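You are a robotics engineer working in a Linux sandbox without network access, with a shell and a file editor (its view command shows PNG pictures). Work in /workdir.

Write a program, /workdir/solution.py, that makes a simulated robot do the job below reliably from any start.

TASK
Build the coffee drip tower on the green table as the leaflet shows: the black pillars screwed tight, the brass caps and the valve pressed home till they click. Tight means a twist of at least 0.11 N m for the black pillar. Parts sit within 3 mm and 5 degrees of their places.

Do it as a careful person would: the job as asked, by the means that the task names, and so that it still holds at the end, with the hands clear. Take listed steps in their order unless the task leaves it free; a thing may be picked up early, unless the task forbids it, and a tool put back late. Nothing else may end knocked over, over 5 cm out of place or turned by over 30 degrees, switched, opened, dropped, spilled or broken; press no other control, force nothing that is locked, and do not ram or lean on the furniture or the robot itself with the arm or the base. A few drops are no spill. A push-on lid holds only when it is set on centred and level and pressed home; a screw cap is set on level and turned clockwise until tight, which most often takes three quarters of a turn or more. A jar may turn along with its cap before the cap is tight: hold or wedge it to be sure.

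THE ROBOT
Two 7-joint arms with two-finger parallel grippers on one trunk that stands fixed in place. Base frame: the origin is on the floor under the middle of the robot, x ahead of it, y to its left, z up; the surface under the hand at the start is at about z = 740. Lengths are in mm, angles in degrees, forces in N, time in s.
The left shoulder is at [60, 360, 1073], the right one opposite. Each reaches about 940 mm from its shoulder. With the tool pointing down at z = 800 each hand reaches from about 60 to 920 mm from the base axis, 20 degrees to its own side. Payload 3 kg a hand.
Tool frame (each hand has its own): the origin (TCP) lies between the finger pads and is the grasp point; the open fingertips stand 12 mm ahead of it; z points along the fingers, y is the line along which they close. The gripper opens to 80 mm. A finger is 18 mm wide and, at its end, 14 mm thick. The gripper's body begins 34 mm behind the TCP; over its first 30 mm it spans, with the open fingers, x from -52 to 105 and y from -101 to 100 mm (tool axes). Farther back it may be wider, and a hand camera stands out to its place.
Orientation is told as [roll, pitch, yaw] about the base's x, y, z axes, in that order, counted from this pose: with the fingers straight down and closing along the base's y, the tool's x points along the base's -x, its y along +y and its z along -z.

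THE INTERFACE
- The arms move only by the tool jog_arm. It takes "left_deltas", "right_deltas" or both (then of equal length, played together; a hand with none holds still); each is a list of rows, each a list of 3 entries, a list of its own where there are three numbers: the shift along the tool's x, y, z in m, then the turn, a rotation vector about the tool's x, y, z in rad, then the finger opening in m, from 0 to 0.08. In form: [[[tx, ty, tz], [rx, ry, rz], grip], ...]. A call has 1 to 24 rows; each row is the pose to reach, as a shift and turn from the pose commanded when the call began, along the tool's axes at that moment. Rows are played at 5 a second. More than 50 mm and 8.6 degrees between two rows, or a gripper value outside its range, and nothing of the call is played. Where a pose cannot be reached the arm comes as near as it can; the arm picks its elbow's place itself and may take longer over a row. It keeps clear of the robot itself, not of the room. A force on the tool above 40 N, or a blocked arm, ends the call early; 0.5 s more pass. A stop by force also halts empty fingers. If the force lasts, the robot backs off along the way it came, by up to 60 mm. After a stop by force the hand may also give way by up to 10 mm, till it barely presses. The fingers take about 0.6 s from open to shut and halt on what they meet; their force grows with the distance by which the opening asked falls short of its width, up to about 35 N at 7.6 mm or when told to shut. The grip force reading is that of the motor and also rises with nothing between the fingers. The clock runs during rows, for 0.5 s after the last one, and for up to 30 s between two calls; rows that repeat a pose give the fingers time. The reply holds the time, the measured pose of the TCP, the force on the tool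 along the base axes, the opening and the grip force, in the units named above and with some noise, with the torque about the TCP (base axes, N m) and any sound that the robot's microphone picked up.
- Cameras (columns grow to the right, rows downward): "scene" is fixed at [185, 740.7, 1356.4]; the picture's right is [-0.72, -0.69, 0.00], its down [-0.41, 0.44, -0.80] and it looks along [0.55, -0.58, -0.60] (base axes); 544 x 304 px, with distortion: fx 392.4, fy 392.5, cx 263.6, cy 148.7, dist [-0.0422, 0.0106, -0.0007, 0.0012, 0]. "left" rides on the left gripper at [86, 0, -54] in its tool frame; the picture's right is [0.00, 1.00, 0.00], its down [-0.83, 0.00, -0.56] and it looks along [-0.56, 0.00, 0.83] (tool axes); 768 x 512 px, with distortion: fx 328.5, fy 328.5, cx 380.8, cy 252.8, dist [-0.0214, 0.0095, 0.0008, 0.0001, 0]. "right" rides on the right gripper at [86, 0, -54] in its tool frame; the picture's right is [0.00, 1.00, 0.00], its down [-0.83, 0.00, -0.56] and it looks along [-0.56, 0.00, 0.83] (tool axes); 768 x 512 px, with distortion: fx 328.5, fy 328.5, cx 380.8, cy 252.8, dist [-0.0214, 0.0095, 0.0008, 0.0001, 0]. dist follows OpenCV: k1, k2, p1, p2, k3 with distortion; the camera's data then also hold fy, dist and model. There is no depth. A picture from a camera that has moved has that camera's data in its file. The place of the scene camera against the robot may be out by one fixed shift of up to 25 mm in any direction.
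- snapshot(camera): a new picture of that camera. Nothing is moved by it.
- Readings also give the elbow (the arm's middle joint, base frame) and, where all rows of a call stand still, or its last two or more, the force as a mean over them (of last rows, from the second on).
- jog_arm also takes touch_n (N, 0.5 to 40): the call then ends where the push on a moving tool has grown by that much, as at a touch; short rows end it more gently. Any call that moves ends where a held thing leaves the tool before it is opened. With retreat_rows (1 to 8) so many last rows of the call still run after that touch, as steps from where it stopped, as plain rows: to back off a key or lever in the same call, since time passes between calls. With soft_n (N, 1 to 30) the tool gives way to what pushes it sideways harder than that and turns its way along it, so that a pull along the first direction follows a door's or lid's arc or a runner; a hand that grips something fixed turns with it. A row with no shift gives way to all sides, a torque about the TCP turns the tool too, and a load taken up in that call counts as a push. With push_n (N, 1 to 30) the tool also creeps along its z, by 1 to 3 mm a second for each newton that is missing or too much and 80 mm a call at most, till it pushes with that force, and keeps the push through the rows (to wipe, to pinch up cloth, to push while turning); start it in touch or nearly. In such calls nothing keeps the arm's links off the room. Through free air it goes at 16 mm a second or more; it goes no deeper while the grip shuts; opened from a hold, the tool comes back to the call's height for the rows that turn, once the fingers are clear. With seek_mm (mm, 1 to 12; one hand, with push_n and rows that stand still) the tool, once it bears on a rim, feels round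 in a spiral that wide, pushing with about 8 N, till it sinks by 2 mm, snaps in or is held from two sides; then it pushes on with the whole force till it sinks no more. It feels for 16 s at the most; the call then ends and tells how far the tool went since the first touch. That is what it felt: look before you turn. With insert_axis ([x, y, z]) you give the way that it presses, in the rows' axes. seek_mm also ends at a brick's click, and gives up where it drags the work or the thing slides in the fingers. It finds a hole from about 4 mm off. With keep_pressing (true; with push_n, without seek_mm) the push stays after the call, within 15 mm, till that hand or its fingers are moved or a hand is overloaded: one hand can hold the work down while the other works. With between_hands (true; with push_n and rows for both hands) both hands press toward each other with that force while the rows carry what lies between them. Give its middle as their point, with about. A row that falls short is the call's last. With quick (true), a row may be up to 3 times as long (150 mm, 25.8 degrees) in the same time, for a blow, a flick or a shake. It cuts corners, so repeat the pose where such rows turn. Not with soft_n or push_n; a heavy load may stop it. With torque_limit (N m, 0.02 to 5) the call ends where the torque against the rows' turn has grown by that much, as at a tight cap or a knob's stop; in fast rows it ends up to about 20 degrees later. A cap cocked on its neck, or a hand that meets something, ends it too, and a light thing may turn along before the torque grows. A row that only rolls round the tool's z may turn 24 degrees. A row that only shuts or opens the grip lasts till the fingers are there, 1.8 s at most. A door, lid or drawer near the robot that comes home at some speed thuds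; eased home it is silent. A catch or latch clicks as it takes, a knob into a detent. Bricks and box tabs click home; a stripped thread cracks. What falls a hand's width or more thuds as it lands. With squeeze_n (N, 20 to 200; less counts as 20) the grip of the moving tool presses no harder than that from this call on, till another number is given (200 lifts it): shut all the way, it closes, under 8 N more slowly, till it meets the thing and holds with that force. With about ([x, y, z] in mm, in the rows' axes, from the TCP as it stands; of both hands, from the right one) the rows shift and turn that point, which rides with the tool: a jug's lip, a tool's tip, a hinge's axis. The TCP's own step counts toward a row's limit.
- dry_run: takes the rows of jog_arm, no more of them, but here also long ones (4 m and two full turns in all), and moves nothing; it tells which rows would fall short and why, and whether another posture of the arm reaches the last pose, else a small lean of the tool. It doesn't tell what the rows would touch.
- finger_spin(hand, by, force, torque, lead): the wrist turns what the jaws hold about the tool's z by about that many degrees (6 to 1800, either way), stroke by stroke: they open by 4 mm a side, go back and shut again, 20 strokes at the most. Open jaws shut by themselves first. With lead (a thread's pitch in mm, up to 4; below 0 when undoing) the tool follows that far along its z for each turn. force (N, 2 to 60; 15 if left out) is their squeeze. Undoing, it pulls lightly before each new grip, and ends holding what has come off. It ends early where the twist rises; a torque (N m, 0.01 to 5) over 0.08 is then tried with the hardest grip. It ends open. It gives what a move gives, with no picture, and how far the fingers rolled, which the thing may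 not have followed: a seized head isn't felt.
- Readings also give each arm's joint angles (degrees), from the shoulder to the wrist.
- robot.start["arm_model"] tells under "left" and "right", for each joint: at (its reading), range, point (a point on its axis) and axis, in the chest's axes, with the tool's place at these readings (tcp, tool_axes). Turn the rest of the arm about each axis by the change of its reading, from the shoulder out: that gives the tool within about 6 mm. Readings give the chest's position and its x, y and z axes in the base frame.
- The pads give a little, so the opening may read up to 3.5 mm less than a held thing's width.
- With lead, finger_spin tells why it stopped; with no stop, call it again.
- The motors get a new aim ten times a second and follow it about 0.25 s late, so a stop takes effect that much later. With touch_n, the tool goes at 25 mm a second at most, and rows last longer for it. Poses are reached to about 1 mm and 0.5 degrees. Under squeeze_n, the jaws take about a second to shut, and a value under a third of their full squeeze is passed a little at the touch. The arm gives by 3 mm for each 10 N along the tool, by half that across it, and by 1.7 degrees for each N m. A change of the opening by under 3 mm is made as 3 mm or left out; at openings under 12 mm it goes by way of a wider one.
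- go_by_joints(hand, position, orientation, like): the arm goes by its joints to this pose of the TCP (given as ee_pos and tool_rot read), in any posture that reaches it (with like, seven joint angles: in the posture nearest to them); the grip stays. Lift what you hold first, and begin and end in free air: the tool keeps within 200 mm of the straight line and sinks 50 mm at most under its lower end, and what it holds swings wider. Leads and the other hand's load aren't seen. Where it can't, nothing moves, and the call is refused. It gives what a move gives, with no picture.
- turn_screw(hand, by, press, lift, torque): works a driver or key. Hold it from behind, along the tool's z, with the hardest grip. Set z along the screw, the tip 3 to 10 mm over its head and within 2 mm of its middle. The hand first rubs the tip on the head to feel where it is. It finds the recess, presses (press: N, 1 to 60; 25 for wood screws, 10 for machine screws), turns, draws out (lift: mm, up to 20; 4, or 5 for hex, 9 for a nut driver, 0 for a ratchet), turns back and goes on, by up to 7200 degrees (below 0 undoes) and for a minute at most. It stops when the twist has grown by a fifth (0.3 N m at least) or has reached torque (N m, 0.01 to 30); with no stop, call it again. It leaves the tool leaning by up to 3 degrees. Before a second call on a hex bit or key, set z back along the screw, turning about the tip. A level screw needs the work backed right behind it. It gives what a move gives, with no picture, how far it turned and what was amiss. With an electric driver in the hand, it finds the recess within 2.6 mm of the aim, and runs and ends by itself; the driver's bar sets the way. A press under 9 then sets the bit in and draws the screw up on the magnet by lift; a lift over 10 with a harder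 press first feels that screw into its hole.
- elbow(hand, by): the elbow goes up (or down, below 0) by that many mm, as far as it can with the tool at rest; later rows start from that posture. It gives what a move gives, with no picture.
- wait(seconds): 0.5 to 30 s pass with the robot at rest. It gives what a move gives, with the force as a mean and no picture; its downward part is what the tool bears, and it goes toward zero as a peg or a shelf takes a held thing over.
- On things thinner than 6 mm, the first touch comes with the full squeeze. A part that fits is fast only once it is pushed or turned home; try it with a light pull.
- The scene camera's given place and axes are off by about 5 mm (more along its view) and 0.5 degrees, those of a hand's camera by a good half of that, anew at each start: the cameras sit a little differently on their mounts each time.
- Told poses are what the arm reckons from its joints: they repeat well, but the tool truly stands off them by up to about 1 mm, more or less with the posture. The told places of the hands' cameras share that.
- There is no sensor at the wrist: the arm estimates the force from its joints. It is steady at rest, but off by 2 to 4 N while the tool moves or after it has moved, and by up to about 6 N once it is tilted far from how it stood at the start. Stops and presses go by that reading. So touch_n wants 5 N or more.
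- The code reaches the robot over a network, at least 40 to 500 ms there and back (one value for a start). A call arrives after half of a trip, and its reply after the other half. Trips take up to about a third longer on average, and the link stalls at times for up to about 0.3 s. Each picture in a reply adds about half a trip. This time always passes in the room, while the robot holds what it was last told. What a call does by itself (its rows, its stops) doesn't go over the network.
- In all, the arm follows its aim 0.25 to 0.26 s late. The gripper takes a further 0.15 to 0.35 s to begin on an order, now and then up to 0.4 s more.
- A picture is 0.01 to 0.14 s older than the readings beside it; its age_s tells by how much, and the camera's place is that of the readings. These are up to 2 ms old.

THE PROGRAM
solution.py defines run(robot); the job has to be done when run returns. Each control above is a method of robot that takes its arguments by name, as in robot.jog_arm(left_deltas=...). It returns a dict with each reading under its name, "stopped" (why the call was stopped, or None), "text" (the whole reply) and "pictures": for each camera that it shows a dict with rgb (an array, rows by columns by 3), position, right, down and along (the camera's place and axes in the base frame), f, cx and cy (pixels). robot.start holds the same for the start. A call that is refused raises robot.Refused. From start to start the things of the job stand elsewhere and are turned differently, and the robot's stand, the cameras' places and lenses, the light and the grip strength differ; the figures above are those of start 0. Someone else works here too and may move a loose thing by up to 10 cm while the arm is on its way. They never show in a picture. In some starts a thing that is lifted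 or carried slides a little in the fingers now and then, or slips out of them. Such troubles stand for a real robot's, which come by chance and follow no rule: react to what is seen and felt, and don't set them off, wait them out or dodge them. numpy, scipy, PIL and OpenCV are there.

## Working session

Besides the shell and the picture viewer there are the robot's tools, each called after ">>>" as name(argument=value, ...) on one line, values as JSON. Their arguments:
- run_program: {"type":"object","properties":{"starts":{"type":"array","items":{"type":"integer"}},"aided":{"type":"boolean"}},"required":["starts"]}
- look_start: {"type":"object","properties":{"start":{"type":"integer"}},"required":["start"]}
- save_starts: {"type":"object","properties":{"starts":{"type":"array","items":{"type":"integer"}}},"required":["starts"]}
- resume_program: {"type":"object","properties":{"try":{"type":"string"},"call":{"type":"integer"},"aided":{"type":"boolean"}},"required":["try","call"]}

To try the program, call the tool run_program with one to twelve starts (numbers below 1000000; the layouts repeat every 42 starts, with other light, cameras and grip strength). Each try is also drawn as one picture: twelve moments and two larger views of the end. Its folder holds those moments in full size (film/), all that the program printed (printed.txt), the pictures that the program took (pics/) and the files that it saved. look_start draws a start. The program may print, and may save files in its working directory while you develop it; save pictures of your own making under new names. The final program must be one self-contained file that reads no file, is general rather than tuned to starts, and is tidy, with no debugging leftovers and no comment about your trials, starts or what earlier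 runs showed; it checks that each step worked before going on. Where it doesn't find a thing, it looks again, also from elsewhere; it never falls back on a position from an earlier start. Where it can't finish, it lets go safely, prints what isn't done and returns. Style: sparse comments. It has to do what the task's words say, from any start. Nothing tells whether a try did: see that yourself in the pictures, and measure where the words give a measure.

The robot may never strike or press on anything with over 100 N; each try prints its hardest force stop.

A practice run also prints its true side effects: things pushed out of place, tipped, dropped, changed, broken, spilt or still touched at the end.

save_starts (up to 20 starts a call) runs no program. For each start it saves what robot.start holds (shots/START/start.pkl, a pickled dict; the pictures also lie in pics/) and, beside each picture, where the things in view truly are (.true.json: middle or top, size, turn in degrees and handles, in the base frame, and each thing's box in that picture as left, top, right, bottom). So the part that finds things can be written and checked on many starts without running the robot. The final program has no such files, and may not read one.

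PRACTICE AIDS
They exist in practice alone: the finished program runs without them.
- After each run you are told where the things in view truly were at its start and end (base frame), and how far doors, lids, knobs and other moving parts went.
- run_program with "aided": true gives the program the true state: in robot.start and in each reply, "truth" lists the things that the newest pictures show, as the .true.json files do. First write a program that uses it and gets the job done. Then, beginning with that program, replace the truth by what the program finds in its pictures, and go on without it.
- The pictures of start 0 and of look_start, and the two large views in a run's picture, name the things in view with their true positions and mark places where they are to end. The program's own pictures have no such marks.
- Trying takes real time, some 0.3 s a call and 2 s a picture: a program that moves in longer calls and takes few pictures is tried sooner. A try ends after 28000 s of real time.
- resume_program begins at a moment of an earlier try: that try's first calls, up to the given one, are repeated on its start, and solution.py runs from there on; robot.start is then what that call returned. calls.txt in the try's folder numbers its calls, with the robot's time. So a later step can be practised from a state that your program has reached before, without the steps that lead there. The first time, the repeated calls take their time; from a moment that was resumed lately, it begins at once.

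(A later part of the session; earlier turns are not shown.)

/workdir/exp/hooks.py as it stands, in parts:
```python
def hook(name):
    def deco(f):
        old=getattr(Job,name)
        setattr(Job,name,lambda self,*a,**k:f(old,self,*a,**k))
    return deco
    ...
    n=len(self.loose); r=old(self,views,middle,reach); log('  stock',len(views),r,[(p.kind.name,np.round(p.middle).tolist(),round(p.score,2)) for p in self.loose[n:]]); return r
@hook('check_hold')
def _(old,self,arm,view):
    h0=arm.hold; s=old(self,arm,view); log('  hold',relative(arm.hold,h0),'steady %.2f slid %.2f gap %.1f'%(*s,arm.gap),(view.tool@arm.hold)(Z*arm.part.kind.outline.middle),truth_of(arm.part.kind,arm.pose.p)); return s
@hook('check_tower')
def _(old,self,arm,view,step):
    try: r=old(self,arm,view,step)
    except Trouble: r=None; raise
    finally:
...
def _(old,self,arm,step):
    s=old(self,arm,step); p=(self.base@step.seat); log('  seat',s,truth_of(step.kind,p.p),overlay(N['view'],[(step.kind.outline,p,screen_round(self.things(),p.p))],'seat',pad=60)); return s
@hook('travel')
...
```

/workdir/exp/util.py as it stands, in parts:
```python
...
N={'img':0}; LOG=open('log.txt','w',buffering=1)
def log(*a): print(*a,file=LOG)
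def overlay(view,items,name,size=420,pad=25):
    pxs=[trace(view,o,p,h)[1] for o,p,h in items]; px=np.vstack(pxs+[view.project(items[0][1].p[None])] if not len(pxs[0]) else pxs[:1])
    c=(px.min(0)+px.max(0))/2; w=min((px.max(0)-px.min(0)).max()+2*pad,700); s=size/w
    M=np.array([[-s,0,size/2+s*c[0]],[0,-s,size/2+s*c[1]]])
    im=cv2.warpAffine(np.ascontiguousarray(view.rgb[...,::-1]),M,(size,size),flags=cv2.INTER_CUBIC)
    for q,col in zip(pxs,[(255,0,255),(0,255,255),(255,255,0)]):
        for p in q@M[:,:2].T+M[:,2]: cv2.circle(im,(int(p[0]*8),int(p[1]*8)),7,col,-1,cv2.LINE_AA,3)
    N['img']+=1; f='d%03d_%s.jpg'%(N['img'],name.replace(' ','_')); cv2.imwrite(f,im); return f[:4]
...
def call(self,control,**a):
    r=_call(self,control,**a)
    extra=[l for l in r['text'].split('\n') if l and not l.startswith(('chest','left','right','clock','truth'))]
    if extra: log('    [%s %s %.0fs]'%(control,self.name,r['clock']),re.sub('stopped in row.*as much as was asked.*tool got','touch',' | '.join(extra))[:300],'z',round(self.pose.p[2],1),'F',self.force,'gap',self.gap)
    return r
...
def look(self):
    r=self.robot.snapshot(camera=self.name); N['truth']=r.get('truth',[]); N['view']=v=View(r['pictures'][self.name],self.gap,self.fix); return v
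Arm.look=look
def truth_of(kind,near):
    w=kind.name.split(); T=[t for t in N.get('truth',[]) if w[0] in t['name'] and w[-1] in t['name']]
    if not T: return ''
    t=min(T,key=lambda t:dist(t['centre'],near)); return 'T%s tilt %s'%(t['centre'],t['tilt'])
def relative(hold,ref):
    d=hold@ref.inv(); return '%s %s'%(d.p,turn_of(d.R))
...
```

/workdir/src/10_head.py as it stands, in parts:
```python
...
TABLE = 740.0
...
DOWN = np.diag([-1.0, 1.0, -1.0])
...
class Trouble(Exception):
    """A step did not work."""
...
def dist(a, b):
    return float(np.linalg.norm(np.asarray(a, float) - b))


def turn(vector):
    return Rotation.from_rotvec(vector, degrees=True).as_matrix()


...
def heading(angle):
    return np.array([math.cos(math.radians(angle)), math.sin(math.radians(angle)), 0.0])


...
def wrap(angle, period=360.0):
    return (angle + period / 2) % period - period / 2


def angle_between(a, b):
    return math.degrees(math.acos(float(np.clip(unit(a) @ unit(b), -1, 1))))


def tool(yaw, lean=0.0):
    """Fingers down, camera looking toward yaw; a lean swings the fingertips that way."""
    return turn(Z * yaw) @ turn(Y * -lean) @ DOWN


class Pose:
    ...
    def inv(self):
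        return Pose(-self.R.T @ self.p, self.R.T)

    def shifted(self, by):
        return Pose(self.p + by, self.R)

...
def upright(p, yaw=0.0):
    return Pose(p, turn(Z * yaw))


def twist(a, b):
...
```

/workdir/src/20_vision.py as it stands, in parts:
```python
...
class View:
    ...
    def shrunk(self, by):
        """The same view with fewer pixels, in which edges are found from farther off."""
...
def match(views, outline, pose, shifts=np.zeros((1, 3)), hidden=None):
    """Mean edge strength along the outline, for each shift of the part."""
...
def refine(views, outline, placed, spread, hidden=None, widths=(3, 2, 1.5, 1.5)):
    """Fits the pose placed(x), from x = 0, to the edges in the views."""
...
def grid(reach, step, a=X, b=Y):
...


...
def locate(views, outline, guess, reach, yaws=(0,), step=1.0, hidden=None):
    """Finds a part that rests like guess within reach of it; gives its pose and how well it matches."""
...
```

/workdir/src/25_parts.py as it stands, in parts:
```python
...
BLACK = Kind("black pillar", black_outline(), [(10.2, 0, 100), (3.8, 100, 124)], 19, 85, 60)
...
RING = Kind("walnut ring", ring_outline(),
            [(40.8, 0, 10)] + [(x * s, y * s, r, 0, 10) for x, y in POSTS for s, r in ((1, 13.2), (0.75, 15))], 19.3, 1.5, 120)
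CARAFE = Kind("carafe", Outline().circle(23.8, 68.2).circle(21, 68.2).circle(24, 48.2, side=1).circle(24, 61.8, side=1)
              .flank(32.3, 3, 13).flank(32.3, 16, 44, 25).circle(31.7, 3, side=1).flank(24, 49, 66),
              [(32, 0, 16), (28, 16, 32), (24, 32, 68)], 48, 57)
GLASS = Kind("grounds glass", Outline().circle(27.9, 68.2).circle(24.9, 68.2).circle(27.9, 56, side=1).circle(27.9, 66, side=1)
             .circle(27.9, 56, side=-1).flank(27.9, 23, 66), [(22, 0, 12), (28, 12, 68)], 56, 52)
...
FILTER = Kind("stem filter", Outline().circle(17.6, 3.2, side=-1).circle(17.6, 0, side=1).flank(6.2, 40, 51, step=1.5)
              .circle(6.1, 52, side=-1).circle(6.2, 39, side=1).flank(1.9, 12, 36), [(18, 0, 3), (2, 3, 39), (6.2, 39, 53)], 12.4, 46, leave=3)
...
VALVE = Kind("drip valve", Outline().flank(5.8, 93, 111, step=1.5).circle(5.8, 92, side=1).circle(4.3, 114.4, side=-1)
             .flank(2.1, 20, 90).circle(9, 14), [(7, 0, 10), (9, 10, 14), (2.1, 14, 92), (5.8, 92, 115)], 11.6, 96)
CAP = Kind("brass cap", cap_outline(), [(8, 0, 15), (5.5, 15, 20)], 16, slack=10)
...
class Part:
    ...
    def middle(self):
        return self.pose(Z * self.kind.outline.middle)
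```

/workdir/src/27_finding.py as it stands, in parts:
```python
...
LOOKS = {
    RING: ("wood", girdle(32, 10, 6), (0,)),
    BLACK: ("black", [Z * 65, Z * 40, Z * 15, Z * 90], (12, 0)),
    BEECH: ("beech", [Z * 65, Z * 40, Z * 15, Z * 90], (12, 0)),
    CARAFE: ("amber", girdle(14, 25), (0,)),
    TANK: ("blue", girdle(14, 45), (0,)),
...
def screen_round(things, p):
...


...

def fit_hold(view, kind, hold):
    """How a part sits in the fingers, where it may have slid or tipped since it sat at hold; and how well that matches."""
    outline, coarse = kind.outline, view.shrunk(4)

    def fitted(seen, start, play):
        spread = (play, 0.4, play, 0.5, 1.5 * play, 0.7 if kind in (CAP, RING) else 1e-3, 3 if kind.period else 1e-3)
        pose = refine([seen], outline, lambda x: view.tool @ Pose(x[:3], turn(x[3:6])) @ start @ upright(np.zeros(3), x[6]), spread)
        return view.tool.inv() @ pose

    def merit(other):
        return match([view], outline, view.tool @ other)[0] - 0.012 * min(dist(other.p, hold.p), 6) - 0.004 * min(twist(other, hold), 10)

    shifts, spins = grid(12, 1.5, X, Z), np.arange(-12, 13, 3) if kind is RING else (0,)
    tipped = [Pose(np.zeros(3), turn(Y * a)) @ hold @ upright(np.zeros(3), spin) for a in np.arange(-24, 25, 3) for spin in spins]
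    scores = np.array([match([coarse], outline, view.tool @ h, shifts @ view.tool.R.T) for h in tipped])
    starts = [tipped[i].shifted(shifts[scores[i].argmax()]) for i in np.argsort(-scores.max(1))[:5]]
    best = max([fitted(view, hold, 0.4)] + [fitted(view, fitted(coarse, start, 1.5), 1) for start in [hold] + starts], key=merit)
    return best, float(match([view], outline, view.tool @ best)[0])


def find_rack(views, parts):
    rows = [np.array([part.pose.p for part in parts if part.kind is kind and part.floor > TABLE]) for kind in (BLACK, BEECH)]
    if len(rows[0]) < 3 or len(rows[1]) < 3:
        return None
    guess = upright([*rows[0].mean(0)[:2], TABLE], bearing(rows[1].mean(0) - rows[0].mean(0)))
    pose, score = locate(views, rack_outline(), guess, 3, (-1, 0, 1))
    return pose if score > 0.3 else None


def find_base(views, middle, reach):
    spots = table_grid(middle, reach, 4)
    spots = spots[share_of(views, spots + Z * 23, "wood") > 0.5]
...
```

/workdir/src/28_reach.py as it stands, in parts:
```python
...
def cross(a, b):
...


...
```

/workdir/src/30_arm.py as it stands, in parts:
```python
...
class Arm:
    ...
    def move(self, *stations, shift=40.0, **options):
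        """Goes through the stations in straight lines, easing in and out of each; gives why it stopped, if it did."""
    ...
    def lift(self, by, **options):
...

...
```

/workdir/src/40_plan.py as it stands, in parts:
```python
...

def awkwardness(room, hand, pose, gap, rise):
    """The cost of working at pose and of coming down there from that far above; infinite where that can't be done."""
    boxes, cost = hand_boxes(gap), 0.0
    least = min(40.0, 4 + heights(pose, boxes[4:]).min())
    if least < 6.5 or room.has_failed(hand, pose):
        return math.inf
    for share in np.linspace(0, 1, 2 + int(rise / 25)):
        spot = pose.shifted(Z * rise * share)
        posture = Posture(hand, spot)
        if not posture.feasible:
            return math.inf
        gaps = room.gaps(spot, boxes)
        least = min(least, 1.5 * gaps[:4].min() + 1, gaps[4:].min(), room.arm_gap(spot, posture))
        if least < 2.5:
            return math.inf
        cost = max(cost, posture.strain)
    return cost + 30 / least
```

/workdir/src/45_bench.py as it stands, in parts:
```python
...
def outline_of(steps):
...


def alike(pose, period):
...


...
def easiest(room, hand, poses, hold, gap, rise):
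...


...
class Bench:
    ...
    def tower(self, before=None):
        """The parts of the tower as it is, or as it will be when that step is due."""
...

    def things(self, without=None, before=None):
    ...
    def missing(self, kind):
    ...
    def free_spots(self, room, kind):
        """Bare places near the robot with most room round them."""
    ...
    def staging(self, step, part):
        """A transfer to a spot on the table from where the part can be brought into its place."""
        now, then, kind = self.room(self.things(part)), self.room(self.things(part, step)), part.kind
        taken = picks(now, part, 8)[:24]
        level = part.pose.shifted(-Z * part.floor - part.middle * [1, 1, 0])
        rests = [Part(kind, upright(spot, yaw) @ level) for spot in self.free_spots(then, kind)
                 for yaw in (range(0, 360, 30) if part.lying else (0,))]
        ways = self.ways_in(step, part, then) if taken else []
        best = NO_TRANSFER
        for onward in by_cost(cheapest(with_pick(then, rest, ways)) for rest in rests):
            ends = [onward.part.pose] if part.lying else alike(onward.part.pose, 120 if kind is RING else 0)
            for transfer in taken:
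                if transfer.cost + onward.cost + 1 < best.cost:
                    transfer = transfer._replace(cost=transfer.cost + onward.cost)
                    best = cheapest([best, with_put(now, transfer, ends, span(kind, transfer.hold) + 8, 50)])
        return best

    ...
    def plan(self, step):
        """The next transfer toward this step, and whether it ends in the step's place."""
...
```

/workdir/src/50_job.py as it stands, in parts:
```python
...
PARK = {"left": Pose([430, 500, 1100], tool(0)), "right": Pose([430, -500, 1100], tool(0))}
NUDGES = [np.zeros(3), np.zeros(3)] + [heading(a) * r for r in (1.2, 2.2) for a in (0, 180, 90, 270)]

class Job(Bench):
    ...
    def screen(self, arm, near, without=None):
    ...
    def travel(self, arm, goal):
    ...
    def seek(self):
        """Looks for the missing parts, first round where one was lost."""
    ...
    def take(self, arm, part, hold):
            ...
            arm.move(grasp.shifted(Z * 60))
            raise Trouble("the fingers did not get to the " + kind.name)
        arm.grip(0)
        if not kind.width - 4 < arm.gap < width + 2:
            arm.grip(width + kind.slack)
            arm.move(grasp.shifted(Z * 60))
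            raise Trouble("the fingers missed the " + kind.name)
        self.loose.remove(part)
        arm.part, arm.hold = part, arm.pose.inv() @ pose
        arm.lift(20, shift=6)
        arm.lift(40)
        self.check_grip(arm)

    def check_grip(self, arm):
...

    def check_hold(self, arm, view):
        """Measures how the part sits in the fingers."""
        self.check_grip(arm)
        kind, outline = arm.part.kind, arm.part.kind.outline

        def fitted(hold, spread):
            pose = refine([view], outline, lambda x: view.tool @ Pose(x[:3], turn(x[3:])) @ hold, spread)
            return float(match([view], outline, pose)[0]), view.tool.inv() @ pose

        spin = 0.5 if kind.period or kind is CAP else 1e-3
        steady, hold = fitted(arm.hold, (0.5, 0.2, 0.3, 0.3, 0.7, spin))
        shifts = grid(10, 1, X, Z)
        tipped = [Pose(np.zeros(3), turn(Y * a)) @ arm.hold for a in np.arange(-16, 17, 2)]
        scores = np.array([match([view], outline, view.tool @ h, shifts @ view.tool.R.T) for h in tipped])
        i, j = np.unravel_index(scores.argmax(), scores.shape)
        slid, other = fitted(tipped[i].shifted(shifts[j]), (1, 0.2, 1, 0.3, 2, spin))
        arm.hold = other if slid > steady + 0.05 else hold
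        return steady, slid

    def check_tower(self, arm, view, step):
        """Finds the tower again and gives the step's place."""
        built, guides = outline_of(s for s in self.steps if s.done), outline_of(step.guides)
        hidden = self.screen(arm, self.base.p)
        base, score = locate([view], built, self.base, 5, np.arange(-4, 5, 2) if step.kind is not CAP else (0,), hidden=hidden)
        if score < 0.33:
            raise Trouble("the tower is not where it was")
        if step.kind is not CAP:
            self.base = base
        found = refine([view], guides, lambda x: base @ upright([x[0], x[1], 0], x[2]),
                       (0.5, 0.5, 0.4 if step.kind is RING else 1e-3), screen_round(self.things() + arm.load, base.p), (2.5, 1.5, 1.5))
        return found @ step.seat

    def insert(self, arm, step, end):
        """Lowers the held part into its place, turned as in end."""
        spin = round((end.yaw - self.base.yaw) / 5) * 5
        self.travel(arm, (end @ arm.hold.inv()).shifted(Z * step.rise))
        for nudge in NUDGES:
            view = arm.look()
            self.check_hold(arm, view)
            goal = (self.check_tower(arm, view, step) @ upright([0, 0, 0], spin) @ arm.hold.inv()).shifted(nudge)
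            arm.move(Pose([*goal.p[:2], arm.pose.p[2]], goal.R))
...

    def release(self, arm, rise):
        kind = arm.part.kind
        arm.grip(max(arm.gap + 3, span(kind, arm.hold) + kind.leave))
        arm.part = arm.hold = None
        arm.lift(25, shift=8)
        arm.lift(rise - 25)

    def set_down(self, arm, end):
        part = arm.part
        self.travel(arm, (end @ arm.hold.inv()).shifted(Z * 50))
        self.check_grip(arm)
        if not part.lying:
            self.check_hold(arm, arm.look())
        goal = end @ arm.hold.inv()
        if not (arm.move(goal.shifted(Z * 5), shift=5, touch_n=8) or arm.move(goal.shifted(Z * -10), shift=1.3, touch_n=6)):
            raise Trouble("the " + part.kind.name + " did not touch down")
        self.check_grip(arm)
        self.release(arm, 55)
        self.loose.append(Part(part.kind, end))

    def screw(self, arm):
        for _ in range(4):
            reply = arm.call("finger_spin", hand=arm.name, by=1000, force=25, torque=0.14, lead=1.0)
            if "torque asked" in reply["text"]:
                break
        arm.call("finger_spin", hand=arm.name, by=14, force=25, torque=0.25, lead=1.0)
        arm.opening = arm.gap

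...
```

View /workdir/tmp/m.png

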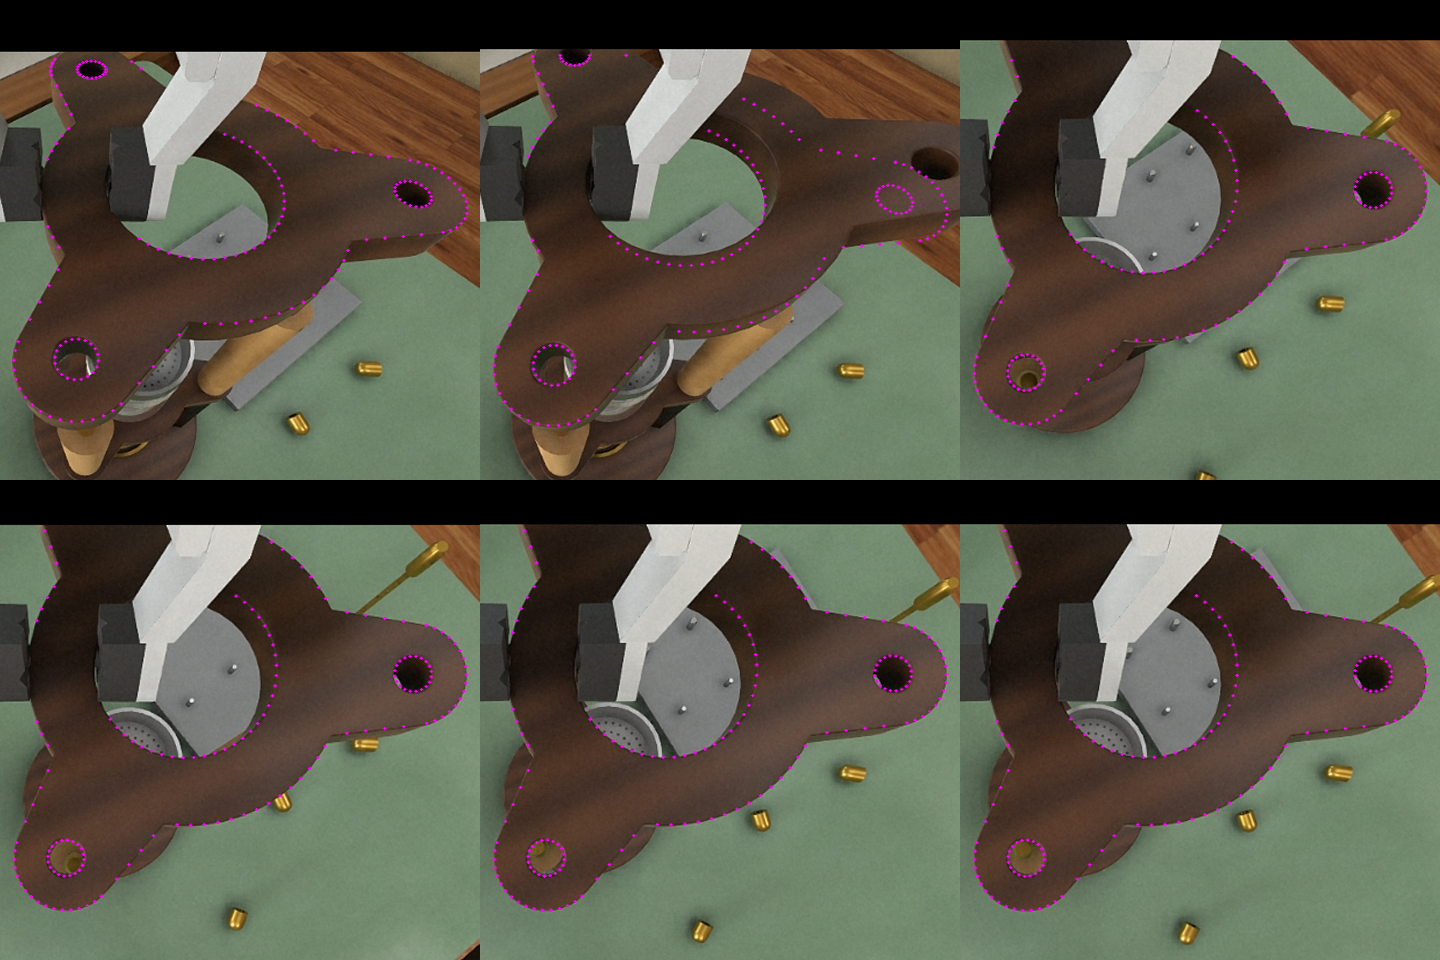

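```bash
cd /workdir && python3 - <<'EOF'
s=open('src/27_finding.py').read()
a=s.index('def fit_hold('); b=s.index('def find_rack(')
s=s[:a]+'''def fit_hold(view, kind, hold):
    """How a part sits in the fingers, where it may have slid or tipped since it sat at hold; and how well that matches."""
    outline, coarse, origin = kind.outline, view.shrunk(4), np.zeros(3)

    def fitted(seen, start, play):
        roll, spin = (3, 3) if kind is RING else (0.4, 1 if kind is BLACK else 1e-3)
        spread = (play, 0.4, play, roll, 1.5 * play, 0.7 if kind in (CAP, RING) else 1e-3, spin)
        pose = refine([seen], outline, lambda x: view.tool @ Pose(x[:3], turn(x[3:6])) @ start @ upright(origin, x[6]), spread)
        return view.tool.inv() @ pose

    def merit(other):
        return match([view], outline, view.tool @ other)[0] - 0.012 * min(dist(other.p, hold.p), 6) - 0.004 * min(twist(other, hold), 10)

    shifts = grid(12, 1.5, X, Z)
    extras = itertools.product((-8, -4, 0, 4, 8), (-6, -3, 0, 3, 6)) if kind is RING else [(0, 0)]
    tipped = [Pose(origin, turn([roll, pitch, 0])) @ hold @ upright(origin, spin) for roll, spin in extras for pitch in range(-24, 25, 3)]
    scores = np.array([match([coarse], outline, view.tool @ h, shifts @ view.tool.R.T) for h in tipped])
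    starts = [tipped[i].shifted(shifts[scores[i].argmax()]) for i in np.argsort(-scores.max(1))[:5]]
    best = max([fitted(view, hold, 0.4)] + [fitted(view, fitted(coarse, start, 1.5), 1) for start in [hold] + starts], key=merit)
    return best, float(match([view], outline, view.tool @ best)[0])


def follow(views, outline, last, hidden):
    """The tower's pose, which is near the last one unless the views clearly show otherwise; and how well it matches."""
    kept = refine(views, outline, lambda x: last @ upright([x[0], x[1], 0], x[2]), (0.7, 0.7, 0.08), hidden, (5, 3, 2, 1.5, 1.5))
    score = float(match(views, outline, kept, hidden=hidden)[0])
    moved, other = locate(views, outline, last, 8, np.arange(-14, 15, 2), hidden=hidden)
    return (moved, other) if other > score + 0.05 else (kept, score)


'''+s[b:]
open('src/27_finding.py','w').write(s)

s=open('src/40_plan.py').read()
s=s.replace('''def awkwardness(''','''def centred(kind, found, planned):
    """The hold once the closing fingers have drawn the part between them."""
    if kind is RING:
        return planned.shifted(Z * (found.p[2] - planned.p[2]))
    return Pose([found.p[0], planned.p[1], found.p[2]], planned.R)


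def awkwardness(''')
open('src/40_plan.py','w').write(s)

s=open('src/50_job.py').read()
s=s.replace("arm.part, arm.hold = part, arm.pose.inv() @ pose","arm.part, arm.hold = part, centred(kind, arm.pose.inv() @ pose, hold)")
s=s.replace('''NUDGES = [np.zeros(3), np.zeros(3)] + [heading(a) * r for r in (1.2, 2.2) for a in (0, 180, 90, 270)]''',
'''NUDGES = ((0, 0), (1.3, 0), (-1.3, 0), (0, 0), (0, 1.3), (0, -1.3), (2.6, 0), (-2.6, 0))''')
a=s.index('    def check_hold('); b=s.index('    def release(')
s=s[:a]+'''    def check_hold(self, arm, view):
        """Measures how the part sits in the fingers."""
        self.check_grip(arm)
        hold, score = fit_hold(view, arm.part.kind, arm.hold)
        if score > 0.3:
            arm.hold = hold
        return score

    def check_tower(self, arm, view, step):
        """Finds the tower again and gives the step's place."""
        hidden = self.screen(arm, self.base.p)
        base, score = follow([view], outline_of(s for s in self.steps if s.done), self.base, hidden)
        if score < 0.33:
            raise Trouble("the tower is not where it was")
        if step.kind is not CAP:
            self.base = base
        found = refine([view], outline_of(step.guides), lambda x: base @ upright([x[0], x[1], 0], x[2]),
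                       (0.4, 0.4, 0.15 if step.kind is RING else 1e-3), hidden, (2.5, 1.5, 1.5))
        return found @ step.seat

    def insert(self, arm, step, end):
        """Lowers the held part into its place, turned as in end."""
        kind, spin = step.kind, upright(np.zeros(3), round((end.yaw - self.base.yaw) / 5) * 5)
        planned = end @ arm.hold.inv()
        self.travel(arm, planned.shifted(Z * step.rise))
        for ahead, aside in NUDGES:
            view = arm.look()
            self.check_hold(arm, view)
            goal = self.check_tower(arm, view, step) @ spin @ arm.hold.inv()
            goal = goal.shifted(np.cross(Z, goal.R[:, 1]) * -ahead + goal.R[:, 1] * aside)
            if twist(goal, planned) > (4 if kind is BLACK else 12) + abs(wrap(end.yaw - (self.base @ spin).yaw)):
                raise Trouble("the " + kind.name + " has tipped in the fingers")
            arm.move(Pose([*goal.p[:2], arm.pose.p[2]], goal.R))
            touched = arm.move(goal.shifted(Z * (step.entry + 4)), shift=5, touch_n=8) or \\
                arm.move(goal.shifted(Z * -10), shift=1.3, touch_n=6)
            self.check_grip(arm)
            short = arm.pose.p[2] - goal.p[2]
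            if touched and short < {BLACK: 6.5, CAP: 6, VALVE: 7}.get(kind, 3):
                return short
            arm.lift(step.rise - short, shift=10)
        raise Trouble("the " + kind.name + " does not go into its place")

'''+s[b:]
a=s.index('    def screw(')
s=s[:a]+'''    def put_away(self, arm):
        """Sets the held part down on a free spot, or where it came from."""
        part, room = arm.part, self.room(self.things())
        spots = self.free_spots(room, part.kind) if part.kind is not VALVE else []
        ends = [upright(spot, yaw) @ part.at_origin for spot in spots for yaw in range(0, 360, 30)]
        cost, end = easiest(room, arm.name, ends + alike(part.pose, 360 if part.lying else 60), arm.hold, part.kind.width + 8, 50)
        if cost == math.inf:
            raise Trouble("no place to put the " + part.kind.name + " down")
        self.set_down(arm, end)

    def screw(self, arm):
        for _ in range(4):
            reply = arm.call("finger_spin", hand=arm.name, by=1000, force=25, torque=0.14, lead=1.0)
            if "torque asked" in reply["text"]:
                break
        arm.call("finger_spin", hand=arm.name, by=14, force=25, torque=0.25, lead=1.0)
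        arm.opening = arm.gap

    def press(self, arm):
        """Presses straight down till it clicks, harder the second time."""
        for force in (30, 37):
            if "snap" not in arm.heard:
                arm.lift(-36, shift=1.5, touch_n=force)
        return "snap" in arm.heard

    def press_on_top(self, arm, step):
        top = (self.base @ step.seat).shifted(Z * (step.kind.height + 13))
        cost, pose = easiest(self.room(self.things()), arm.name, alike(top, 0), Pose(np.zeros(3), DOWN), 0, 30)
        if cost == math.inf:
            return False
        arm.opening = 0
        self.travel(arm, Pose(pose.p + Z * 30, pose.R @ DOWN))
        arm.lift(-40, shift=3, touch_n=6)
        clicked = self.press(arm)
        arm.lift(40, shift=10)
        return clicked

    def check_seat(self, arm, step):
        """Whether the part is seen in its place; also follows the tower."""
        view, kind = arm.look(), step.kind
        hidden = screen_round([thing for thing in self.things() if (kind, thing[0]) != (FILTER, GLASS)], self.base.p)
        if kind is not CAP:
            built = outline_of(s for s in self.steps if s.done or s is step and kind is not BLACK)
            base, score = follow([view], built, self.base, screen_round(self.things() + [(kind, self.base @ step.seat)], self.base.p))
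            self.base = base if score > 0.4 else self.base
        seat = self.base @ step.seat
        pose, score = locate([view], kind.outline, seat, 4, np.arange(-30, 30, 3) if kind is BLACK else (0,), hidden=hidden)
        return score, (pose.p - seat.p)[:2]

    def advance(self, step):
        """Makes one transfer toward this step."""
        if any(self.missing(kind) for kind in LOOKS):
            self.seek()
        transfer, final = self.plan(step)
        arm, transfer.part.pose = self.arms[transfer.hand], transfer.start
        self.take(arm, transfer.part, transfer.hold)
        if not final:
            return self.set_down(arm, transfer.end)
        arm.heard = ""
        self.insert(arm, step, transfer.end)
        if step.kind is BLACK:
            self.screw(arm)
        clicked = step.kind not in (CAP, VALVE) or self.press(arm)
        self.release(arm, {CARAFE: 130, CAP: 40}.get(step.kind, 55))
        self.check_seat(arm, step)
        if not (clicked or self.press_on_top(arm, step)):
            print("The", step.kind.name, "was not heard to click.")
        step.done = True

    def do(self, step):
        setbacks = 0
        while not step.done:
            try:
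                for arm in self.arms.values():
                    self.check_grip(arm)
                    if arm.part:
                        self.put_away(arm)
                self.advance(step)
            except Trouble as trouble:
                print("Setback:", trouble)
                setbacks += 1
                if setbacks > 5:
                    raise


'''
s=s.replace("self.loose.append(Part(part.kind, end))","self.loose.append(Part(part.kind, end, part.floor if dist(end.p, part.pose.p) < 1 else TABLE))")
open('src/50_job.py','w').write(s)

s=open('src/25_parts.py').read()
s=s.replace('''        return self.pose(Z * self.kind.outline.middle)
''','''        return self.pose(Z * self.kind.outline.middle)

    @property
    def at_origin(self):
        """Its pose if it rested as it does now, with its middle over the origin."""
        return self.pose.shifted(-Z * self.floor - self.middle * [1, 1, 0])
''')
open('src/25_parts.py','w').write(s)
s=open('src/45_bench.py').read()
s=s.replace('''        level = part.pose.shifted(-Z * part.floor - part.middle * [1, 1, 0])
''','').replace("upright(spot, yaw) @ level)","upright(spot, yaw) @ part.at_origin)")
open('src/45_bench.py','w').write(s)

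s=open('exp/hooks.py').read()
a=s.index("@hook('check_hold')"); b=s.index("@hook('check_tower')")
s=s[:a]+'''@hook('check_hold')
def _(old,self,arm,view):
    h0=arm.hold; s=old(self,arm,view); k=arm.part.kind
    tag=overlay(view,[(k.outline,view.tool@arm.hold,None)],'hold'); P=view.tool@arm.hold
    pickle.dump((k.name,h0.p,h0.R,arm.fix.p,arm.fix.R,arm.gap,N['clock'],arm.name,N.get('truth')),open('%s_hold.pkl'%tag,'wb'))
    log('  hold',relative(arm.hold,h0),'score %.2f gap %.1f'%(s,arm.gap),P(Z*k.outline.middle),'tilt %.1f'%angle_between(P.axis,Z),truth_of(k,arm.pose.p),tag); return s
'''+s[b:]
s=s.replace("log('  seat',s,","log('  seat %.2f'%s[0],s[1],'base',self.base.p[:2],'%.1f'%self.base.yaw,")
open('exp/hooks.py','w').write(s)
s=open('exp/util.py').read()
s=s.replace("N['truth']=r.get('truth',[]);","N['truth']=r.get('truth',[]); N['clock']=r.get('clock');")
open('exp/util.py','w').write(s)
EOF
python3 tmp/t9.py | head -3; ./mk.sh exp/util.py exp/hooks.py exp/e7.py
```

```text
291 0.75 3.6s [ 1.08 -0.84  0.05] [ 0.08 -0.55 -2.45] [ 575.82    7.17 1032.04] yaw -10.8 tilt 0.5
296 0.75 2.6s [ 1.46 -1.52 -3.47] [-8.15 -0.41 -3.5 ] [ 574.02    6.73 1035.39] yaw -11.3 tilt 8.7
301 0.76 2.4s [-3.18 -1.1  -0.05] [-12.4  -18.81  -3.05] [ 575.04    7.27 1019.97] yaw -9.6 tilt 9.3
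```

>>> run_program(starts=[14,17,30,34,15,35], aided=true)

```text
start 14: the program ran to its end; ended at 941 s after 313 calls; force stops 0; side effects: none; picture: runs/024_start14/film.png
truly, at the start (base frame, mm): beech pillar middle [800.0, -40.0, 811.0], turned -90.0 degrees; beech pillar middle [800.0, -95.0, 811.0], turned -90.0 degrees; beech pillar middle [800.0, -150.0, 811.0], turned -90.0 degrees; walnut ring middle [676.0, 293.0, 745.0], turned -64.0 degrees; walnut ring middle [850.0, 323.0, 745.0], turned -95.0 degrees; amber carafe middle [597.0, 466.0, 774.0], turned 127.0 degrees; grounds glass middle [712.0, 467.0, 774.0], turned 127.0 degrees; blue drip tank middle [804.0, 454.0, 779.0], turned 76.0 degrees; stem filter middle [592.0, -24.0, 766.0], turned 13.0 degrees; drip spreader middle [873.0, 118.0, 748.0], turned 4.0 degrees; tank cover middle [882.0, -179.0, 748.0], turned -168.0 degrees; black pillar middle [730.0, -40.0, 814.0], turned -90.0 degrees; brass cap middle [608.0, 55.0, 748.0], turned -178.0 degrees; black pillar middle [730.0, -95.0, 814.0], turned -90.0 degrees; brass cap middle [648.0, -253.0, 748.0], turned -137.0 degrees; black pillar middle [730.0, -150.0, 814.0], turned -90.0 degrees
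truly, at the end (base frame, mm): beech pillar middle [789.0, 102.0, 933.0], turned 135.0 degrees; beech pillar middle [550.0, 295.0, 799.0], turned -60.0 degrees; beech pillar middle [491.0, 137.0, 751.0], turned -42.0 degrees; walnut ring middle [748.0, 113.0, 868.0], turned -104.0 degrees; walnut ring middle [850.0, 323.0, 745.0], turned -95.0 degrees; amber carafe middle [733.0, 117.0, 797.0], turned 94.0 degrees; grounds glass middle [733.0, 116.0, 889.0], turned 113.0 degrees; blue drip tank middle [804.0, 454.0, 779.0], turned 76.0 degrees; drip spreader middle [734.0, 116.0, 925.0], turned 171.0 degrees; tank cover middle [882.0, -179.0, 748.0], turned -168.0 degrees; black pillar middle [789.0, 103.0, 825.0], turned -58.0 degrees; brass cap middle [608.0, 55.0, 748.0], turned -178.0 degrees; black pillar middle [693.0, 75.0, 825.0], turned -58.0 degrees; brass cap middle [648.0, -253.0, 748.0], turned -137.0 degrees; black pillar middle [717.0, 173.0, 825.0], turned -103.0 degrees; brass cap middle [461.0, 55.0, 748.0], turned 151.0 degrees
Setback: no clear way for the right arm
Setback: the right arm did not get there: stopped in row 24 (right hand): the held thing left the tool; the commanded pose is now the measured one
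Setback: the beech pillar slipped out
Setback: no clear way for the right arm
Setback: the beech pillar is not where it was
Setback: the beech pillar is not where it was
TROUBLE the beech pillar is not where it was 10

start 17: the program ran to its end; ended at 1201 s after 418 calls; force stops 0; side effects: none; picture: runs/024_start17/film.png
truly, at the start (base frame, mm): beech pillar middle [707.0, -223.0, 811.0], turned -90.0 degrees; beech pillar middle [707.0, -278.0, 811.0], turned -90.0 degrees; beech pillar middle [707.0, -333.0, 811.0], turned -90.0 degrees; walnut ring middle [467.0, 158.0, 745.0], turned -110.0 degrees; walnut ring middle [755.0, 158.0, 745.0], turned -101.0 degrees; amber carafe middle [617.0, 131.0, 774.0], turned 16.0 degrees; grounds glass middle [607.0, 289.0, 774.0], turned 99.0 degrees; blue drip tank middle [788.0, 310.0, 779.0], turned 87.0 degrees; stem filter middle [487.0, -17.0, 766.0], turned -16.0 degrees; drip spreader middle [789.0, -290.0, 748.0], turned 168.0 degrees; tank cover middle [765.0, -71.0, 748.0], turned -87.0 degrees; black pillar middle [637.0, -223.0, 814.0], turned -90.0 degrees; brass cap middle [482.0, -291.0, 748.0], turned 173.0 degrees; black pillar middle [637.0, -278.0, 814.0], turned -90.0 degrees; brass cap middle [588.0, -443.0, 748.0], turned 128.0 degrees; black pillar middle [637.0, -333.0, 814.0], turned -90.0 degrees
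truly, at the end (base frame, mm): beech pillar middle [684.0, -56.0, 932.0], turned -132.0 degrees; beech pillar middle [609.0, 12.0, 932.0], turned -146.0 degrees; beech pillar middle [589.0, -86.0, 932.0], turned -42.0 degrees; walnut ring middle [642.0, -46.0, 868.0], turned -102.0 degrees; walnut ring middle [617.0, -54.0, 978.0], turned 138.0 degrees; amber carafe middle [627.0, -42.0, 797.0], turned 34.0 degrees; grounds glass middle [628.0, -42.0, 889.0], turned 88.0 degrees; blue drip tank middle [627.0, -43.0, 1004.0], turned 45.0 degrees; stem filter middle [628.0, -42.0, 885.0], turned -43.0 degrees; drip spreader middle [629.0, -42.0, 924.0], turned 20.0 degrees; tank cover middle [627.0, -43.0, 1044.0], turned -129.0 degrees; black pillar middle [610.0, 12.0, 825.0], turned -25.0 degrees; black pillar middle [588.0, -87.0, 825.0], turned -55.0 degrees; brass cap middle [589.0, -86.0, 993.0], turned -81.0 degrees; black pillar middle [684.0, -56.0, 825.0], turned -132.0 degrees; brass cap middle [609.0, 12.0, 993.0], turned 77.0 degrees
finished 1201.3

start 30: the program ran to its end; ended at 316 s after 89 calls; force stops 0; side effects: ct leg3 is still touched; picture: runs/024_start30/film.png
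truly, at the start (base frame, mm): beech pillar middle [750.0, -90.0, 811.0], turned -90.0 degrees; beech pillar middle [750.0, -145.0, 811.0], turned -90.0 degrees; beech pillar middle [750.0, -200.0, 811.0], turned -90.0 degrees; walnut ring middle [595.0, 258.0, 745.0], turned -99.0 degrees; walnut ring middle [760.0, 267.0, 745.0], turned -84.0 degrees; amber carafe middle [582.0, 385.0, 774.0], turned -98.0 degrees; grounds glass middle [478.0, 133.0, 774.0], turned 152.0 degrees; blue drip tank middle [696.0, 390.0, 779.0], turned -153.0 degrees; stem filter middle [896.0, -42.0, 766.0], turned 127.0 degrees; drip spreader middle [825.0, -166.0, 748.0], turned 7.0 degrees; tank cover middle [847.0, 74.0, 748.0], turned 38.0 degrees; black pillar middle [680.0, -90.0, 814.0], turned -90.0 degrees; brass cap middle [562.0, -133.0, 748.0], turned 120.0 degrees; black pillar middle [680.0, -145.0, 814.0], turned -90.0 degrees; brass cap middle [895.0, -131.0, 748.0], turned -100.0 degrees; black pillar middle [680.0, -200.0, 814.0], turned -90.0 degrees
truly, at the end (base frame, mm): beech pillar middle [750.0, -90.0, 811.0], turned -90.0 degrees; beech pillar middle [750.0, -145.0, 811.0], turned -90.0 degrees; beech pillar middle [750.0, -200.0, 811.0], turned -90.0 degrees; walnut ring middle [595.0, 258.0, 745.0], turned -99.0 degrees; walnut ring middle [760.0, 267.0, 745.0], turned -84.0 degrees; amber carafe middle [582.0, 385.0, 774.0], turned -98.0 degrees; grounds glass middle [478.0, 133.0, 774.0], turned 152.0 degrees; blue drip tank middle [696.0, 390.0, 779.0], turned -153.0 degrees; stem filter middle [896.0, -42.0, 766.0], turned 127.0 degrees; drip spreader middle [825.0, -166.0, 748.0], turned 7.0 degrees; tank cover middle [430.0, -150.0, 748.0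], turned -172.0 degrees; black pillar middle [696.0, -14.0, 772.0], turned -88.0 degrees; brass cap middle [562.0, -133.0, 748.0], turned 120.0 degrees; black pillar middle [739.0, 57.0, 825.0], turned -128.0 degrees; brass cap middle [895.0, -131.0, 748.0], turned -100.0 degrees; black pillar middle [681.0, -200.0, 874.0], turned -90.0 degrees
Setback: the left arm did not get there: stopped in row 4 (left hand): the held thing left the tool; the commanded pose is now the measured one
Setback: the black pillar slipped out
Setback: no clear way for the right arm
Setback: no clear way for the right arm
Setback: no clear way for the right arm
Setback: no clear way for the right arm
Setback: no clear way for the right arm
Setback: no clear way for the right arm
TROUBLE no clear way for the right arm 2

start 34: the program ran to its end; ended at 1179 s after 425 calls; force stops 0; side effects: none; picture: runs/024_start34/film.png
truly, at the start (base frame, mm): beech pillar middle [731.0, -201.0, 811.0], turned -101.0 degrees; beech pillar middle [720.0, -255.0, 811.0], turned -101.0 degrees; beech pillar middle [709.0, -309.0, 811.0], turned -101.0 degrees; walnut ring middle [412.0, 210.0, 745.0], turned 30.0 degrees; walnut ring middle [709.0, 193.0, 745.0], turned 4.0 degrees; amber carafe middle [436.0, 379.0, 774.0], turned -165.0 degrees; grounds glass middle [577.0, 243.0, 774.0], turned 164.0 degrees; blue drip tank middle [704.0, 341.0, 779.0], turned -49.0 degrees; stem filter middle [750.0, -51.0, 766.0], turned 177.0 degrees; drip spreader middle [869.0, -94.0, 748.0], turned 60.0 degrees; tank cover middle [711.0, 39.0, 748.0], turned -126.0 degrees; black pillar middle [662.0, -187.0, 814.0], turned -101.0 degrees; brass cap middle [794.0, -197.0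, 748.0], turned -12.0 degrees; black pillar middle [651.0, -241.0, 814.0], turned -101.0 degrees; brass cap middle [547.0, 117.0, 748.0], turned -134.0 degrees; black pillar middle [640.0, -295.0, 814.0], turned -101.0 degrees
truly, at the end (base frame, mm): beech pillar middle [635.0, -2.0, 932.0], turned -116.0 degrees; beech pillar middle [564.0, 69.0, 932.0], turned -146.0 degrees; beech pillar middle [537.0, -28.0, 932.0], turned -56.0 degrees; walnut ring middle [574.0, 27.0, 868.0], turned 15.0 degrees; walnut ring middle [592.0, 9.0, 978.0], turned -105.0 degrees; amber carafe middle [578.0, 12.0, 797.0], turned -105.0 degrees; grounds glass middle [577.0, 13.0, 889.0], turned 173.0 degrees; blue drip tank middle [577.0, 12.0, 1004.0], turned -65.0 degrees; stem filter middle [577.0, 13.0, 885.0], turned -167.0 degrees; drip spreader middle [578.0, 14.0, 924.0], turned 135.0 degrees; tank cover middle [578.0, 13.0, 1044.0], turned -125.0 degrees; black pillar middle [564.0, 69.0, 825.0], turned -149.0 degrees; brass cap middle [564.0, 69.0, 993.0], turned 41.0 degrees; black pillar middle [538.0, -28.0, 825.0], turned -60.0 degrees; black pillar middle [635.0, -2.0, 825.0], turned -134.0 degrees; brass cap middle [537.0, -28.0, 993.0], turned -44.0 degrees
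finished 1179.4

start 15: the program ran to its end; ended at 682 s after 234 calls; force stops 0; side effects: none; picture: runs/024_start15/film.png
truly, at the start (base frame, mm): beech pillar middle [616.0, 39.0, 811.0], turned -98.0 degrees; beech pillar middle [608.0, -15.0, 811.0], turned -98.0 degrees; beech pillar middle [600.0, -69.0, 811.0], turned -98.0 degrees; walnut ring middle [482.0, 390.0, 745.0], turned -109.0 degrees; walnut ring middle [689.0, 386.0, 745.0], turned -98.0 degrees; amber carafe middle [461.0, 544.0, 774.0], turned 158.0 degrees; grounds glass middle [578.0, 571.0, 774.0], turned -60.0 degrees; blue drip tank middle [744.0, 536.0, 779.0], turned 63.0 degrees; stem filter middle [907.0, 127.0, 766.0], turned 128.0 degrees; drip spreader middle [761.0, -96.0, 748.0], turned 172.0 degrees; tank cover middle [722.0, 174.0, 748.0], turned 26.0 degrees; black pillar middle [547.0, 50.0, 814.0], turned -98.0 degrees; brass cap middle [436.0, 9.0, 748.0], turned 139.0 degrees; black pillar middle [539.0, -5.0, 814.0], turned -98.0 degrees; brass cap middle [431.0, 256.0, 748.0], turned 68.0 degrees; black pillar middle [531.0, -59.0, 814.0], turned -98.0 degrees
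truly, at the end (base frame, mm): beech pillar middle [616.0, 39.0, 811.0], turned -98.0 degrees; beech pillar middle [608.0, -15.0, 811.0], turned -98.0 degrees; beech pillar middle [600.0, -69.0, 811.0], turned -98.0 degrees; walnut ring middle [482.0, 390.0, 745.0], turned -109.0 degrees; walnut ring middle [689.0, 386.0, 745.0], turned -98.0 degrees; amber carafe middle [461.0, 544.0, 774.0], turned 158.0 degrees; grounds glass middle [578.0, 571.0, 774.0], turned -60.0 degrees; blue drip tank middle [744.0, 536.0, 779.0], turned 63.0 degrees; stem filter middle [907.0, 127.0, 766.0], turned 128.0 degrees; drip spreader middle [761.0, -96.0, 748.0], turned 172.0 degrees; tank cover middle [399.0, 90.0, 748.0], turned -4.0 degrees; black pillar middle [639.0, 200.0, 825.0], turned -57.0 degrees; brass cap middle [436.0, 9.0, 748.0], turned 139.0 degrees; black pillar middle [465.0, 53.0, 762.0], turned -126.0 degrees; brass cap middle [431.0, 256.0, 748.0], turned 68.0 degrees; black pillar middle [565.0, 268.0, 825.0], turned 4.0 degrees
Setback: the black pillar slipped out
Setback: no way to take and place the black pillar
Setback: no way to take and place the black pillar
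Setback: no way to take and place the black pillar
Setback: no way to take and place the black pillar
Setback: no way to take and place the black pillar
TROUBLE no way to take and place the black pillar 3

start 35: the program ran to its end; ended at 1252 s after 463 calls; force stops 0; side effects: none; picture: runs/024_start35/film.png
truly, at the start (base frame, mm): beech pillar middle [686.0, -122.0, 811.0], turned -87.0 degrees; beech pillar middle [688.0, -177.0, 811.0], turned -87.0 degrees; beech pillar middle [691.0, -232.0, 811.0], turned -87.0 degrees; walnut ring middle [543.0, 197.0, 745.0], turned -165.0 degrees; walnut ring middle [735.0, 199.0, 745.0], turned -67.0 degrees; amber carafe middle [493.0, 361.0, 774.0], turned 60.0 degrees; grounds glass middle [613.0, 335.0, 774.0], turned -62.0 degrees; blue drip tank middle [791.0, 358.0, 779.0], turned -91.0 degrees; stem filter middle [796.0, -193.0, 766.0], turned 71.0 degrees; drip spreader middle [873.0, -135.0, 748.0], turned -118.0 degrees; tank cover middle [772.0, 29.0, 748.0], turned 23.0 degrees; black pillar middle [616.0, -125.0, 814.0], turned -87.0 degrees; brass cap middle [537.0, -375.0, 748.0], turned 72.0 degrees; black pillar middle [618.0, -180.0, 814.0], turned -87.0 degrees; brass cap middle [756.0, -89.0, 748.0], turned 95.0 degrees; black pillar middle [621.0, -235.0, 814.0], turned -87.0 degrees
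truly, at the end (base frame, mm): beech pillar middle [686.0, 6.0, 932.0], turned -140.0 degrees; beech pillar middle [604.0, 64.0, 932.0], turned -139.0 degrees; beech pillar middle [595.0, -35.0, 932.0], turned -49.0 degrees; walnut ring middle [620.0, 0.0, 868.0], turned 144.0 degrees; walnut ring middle [643.0, 10.0, 978.0], turned -96.0 degrees; amber carafe middle [627.0, 13.0, 797.0], turned 56.0 degrees; grounds glass middle [628.0, 12.0, 889.0], turned -67.0 degrees; blue drip tank middle [628.0, 11.0, 1004.0], turned -127.0 degrees; drip spreader middle [628.0, 12.0, 924.0], turned -109.0 degrees; tank cover middle [627.0, 11.0, 1044.0], turned 17.0 degrees; black pillar middle [686.0, 6.0, 825.0], turned -64.0 degrees; brass cap middle [686.0, 6.0, 993.0], turned 93.0 degrees; black pillar middle [595.0, -35.0, 825.0], turned -20.0 degrees; brass cap middle [604.0, 64.0, 993.0], turned 25.0 degrees; black pillar middle [604.0, 65.0, 825.0], turned -138.0 degrees; brass cap middle [595.0, -35.0, 993.0], turned -65.0 degrees
Setback: the carafe is not where it was
Setback: the brass cap has tipped in the fingers
Setback: the brass cap has tipped in the fingers
finished 1251.6
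```

```bash
cd /workdir; for s in 14 30 15; do echo "#### $s"; grep -v checkpoint runs/024_start$s/log.txt | grep -B5 -A9 -m1 -E "left the tool|slipped" | cut -c1-250; done; echo; grep -h "checkpoint" runs/024_start35/log.txt | tail -1
```

```text
#### 14
PLAN beech pillar right cost 5.7 pick [ 799.5 -150.5  811.1] 60/20 put 31/20 1.3s
  likeness 0.78 [ 799.2 -150.7  811.1] T[800.0, -150.0, 811.0] tilt 0 d044
  took: moved [-0.2 -0.2  0. ] gap 19.8 hold [-0.1  0.  -0.5] [0. 0. 0.]
  travel failed no clear way for the right arm [ 798.1 -151.3  907.8] [ 716.8  170.4 1019.9] [ 9.9 -0.2 27.2] [-5.7, 45.9, 25.0, 83.8, -4.1, 40.1, -46.9] model [700.  55.   3. -10.] [ 291.  -170.1 1204.3] [341.0, -353.2, 1238.9]
!! TROUBLE no clear way for the right arm
    [jog_arm right 838s] heard: thud | stopped in row 24 (right hand): the held thing left the tool; the commanded pose is now the measured one z 913.8 F [-0.3  0.1 -0.2] gap 0.0
  travel failed the right arm did not get there: stopped in row 24 (right hand): the held thing left the tool; the commanded pose is now the measured one [512.4 250.8 913.8] [459.4 354.3 887.9] [-1.7 -4.  -8.6] [35.8, 42.3, 21.5, 87.8, -21.4, 37.6, 1
  stock 3 False []
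  stock 8 False []
PLAN beech pillar right cost 5.3 pick [799.7 -96.1 811.1] 15/20 put 31/20 0.6s
  likeness 0.77 [799.3 -96.  811.1] T[800.0, -95.0, 811.0] tilt 0 d045
  took: moved [-0.4  0.1  0. ] gap 19.8 hold [ 0.3  0.  -0.5] [0. 0. 0.]
  travel failed no clear way for the right arm [797.9 -96.3 909.3] [ 717.1  170.6 1020. ] [ -5.2  -0.1 -14.9] [11.3, 44.0, 10.4, 84.3, -14.6, 33.0, 13.4] model [701.  55.   3. -10.] [ 291.2 -169.9 1203.7] [330.0, -291.0, 1244.0]
!! TROUBLE no clear way for the right arm
  hold [-0.3  0.4  0.1] [-0.3 -0.5  0. ] score 0.75 gap 19.8 [551.  294.8 848.6] tilt 0.7 T[552.0, 296.0, 849.0] tilt 0 d046
#### 30
  hold [-0.1  0.1  0.6] [-0.   0.1 -0. ] score 0.82 gap 54.8 [ 430.5 -150.9  798.1] tilt 0.2 T[431.0, -151.0, 798.0] tilt 0 d002
    [jog_arm left 116s] touch z 755.6 F [-3.4  0.9  2.1] gap 54.8
PLAN black pillar left cost 3.0 pick [680.2 -90.  813.6] -58/-0 put -30/-0 4.3s
  likeness 0.87 [679.9 -89.8 813.6] T[680.0, -90.0, 814.0] tilt 0 d003
  took: moved [-0.4  0.2  0. ] gap 18.5 hold [0.4 0.  0.2] [0. 0. 0.]
    [jog_arm left 137s] stopped in row 4 (left hand): the held thing left the tool; the commanded pose is now the measured one z 907.5 F [-1.3 -1.7  0.7] gap 0.0
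  travel failed the left arm did not get there: stopped in row 4 (left hand): the held thing left the tool; the commanded pose is now the measured one [712.8  -5.7 907.5] [738.8  59.6 906.2] [  0.1   0.3 -13.1] [14.5, 48.2, 21.4, 73.2, -18.1, 61.5, -
!! TROUBLE the left arm did not get there: stopped in row 4 (left hand): the held thing left the tool; the commanded pose is now the measured one
  stock 3 True [('black pillar', [672.0, -169.0, 802.0], 0.46)]
PLAN black pillar right cost 6.1 pick [ 680.2 -145.1  813.6] 61/-0 put 30/-0 0.4s
  likeness 0.84 [ 680.4 -145.   813.6] T[680.0, -145.0, 814.0] tilt 0 d004
  took: moved [0.2 0.1 0. ] gap 18.5 hold [-0.1  0.  -0.7] [0. 0. 0.]
  hold [-0.1  0.2 -0.1] [-0.5  0.1  0.3] score 0.85 gap 18.5 [739.5  59.6 871.3] tilt 0.7 T[738.0, 59.0, 872.0] tilt 1 d005
  tower [680.6  60. ] -0.0 guides [0. 0.] 0.0 score 0.82 0.82 d006
    [jog_arm right 175s] touch z 863.3 F [ 0.1 -0.6  2.7] gap 18.5
#### 15
  likeness 0.81 [457.8 127.8 748. ] T[459.0, 127.0, 748.0] tilt 101 d013
  took: moved [-0.2  0.5  0. ] gap 20.4 hold [-0.4  0.  -0.9] [0. 0. 0.]
    [jog_arm right 436s] touch z 752.4 F [-0.1  0.4  0.5] gap 20.4
PLAN black pillar right cost 3.1 pick [537.8  -4.  813.6] -13/-0 put 48/-0 0.2s
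  likeness 0.82 [537.7  -3.9 813.6] T[539.0, -5.0, 814.0] tilt 0 d014
!! TROUBLE the black pillar slipped out
  stock 3 False []
  stock 8 False []
!! TROUBLE no way to take and place the black pillar
  stock 3 False []
  stock 8 False []
!! TROUBLE no way to take and place the black pillar
  stock 3 False []
  stock 8 False []
!! TROUBLE no way to take and place the black pillar

== checkpoint 22 clock 1245.9 wall 1298
```

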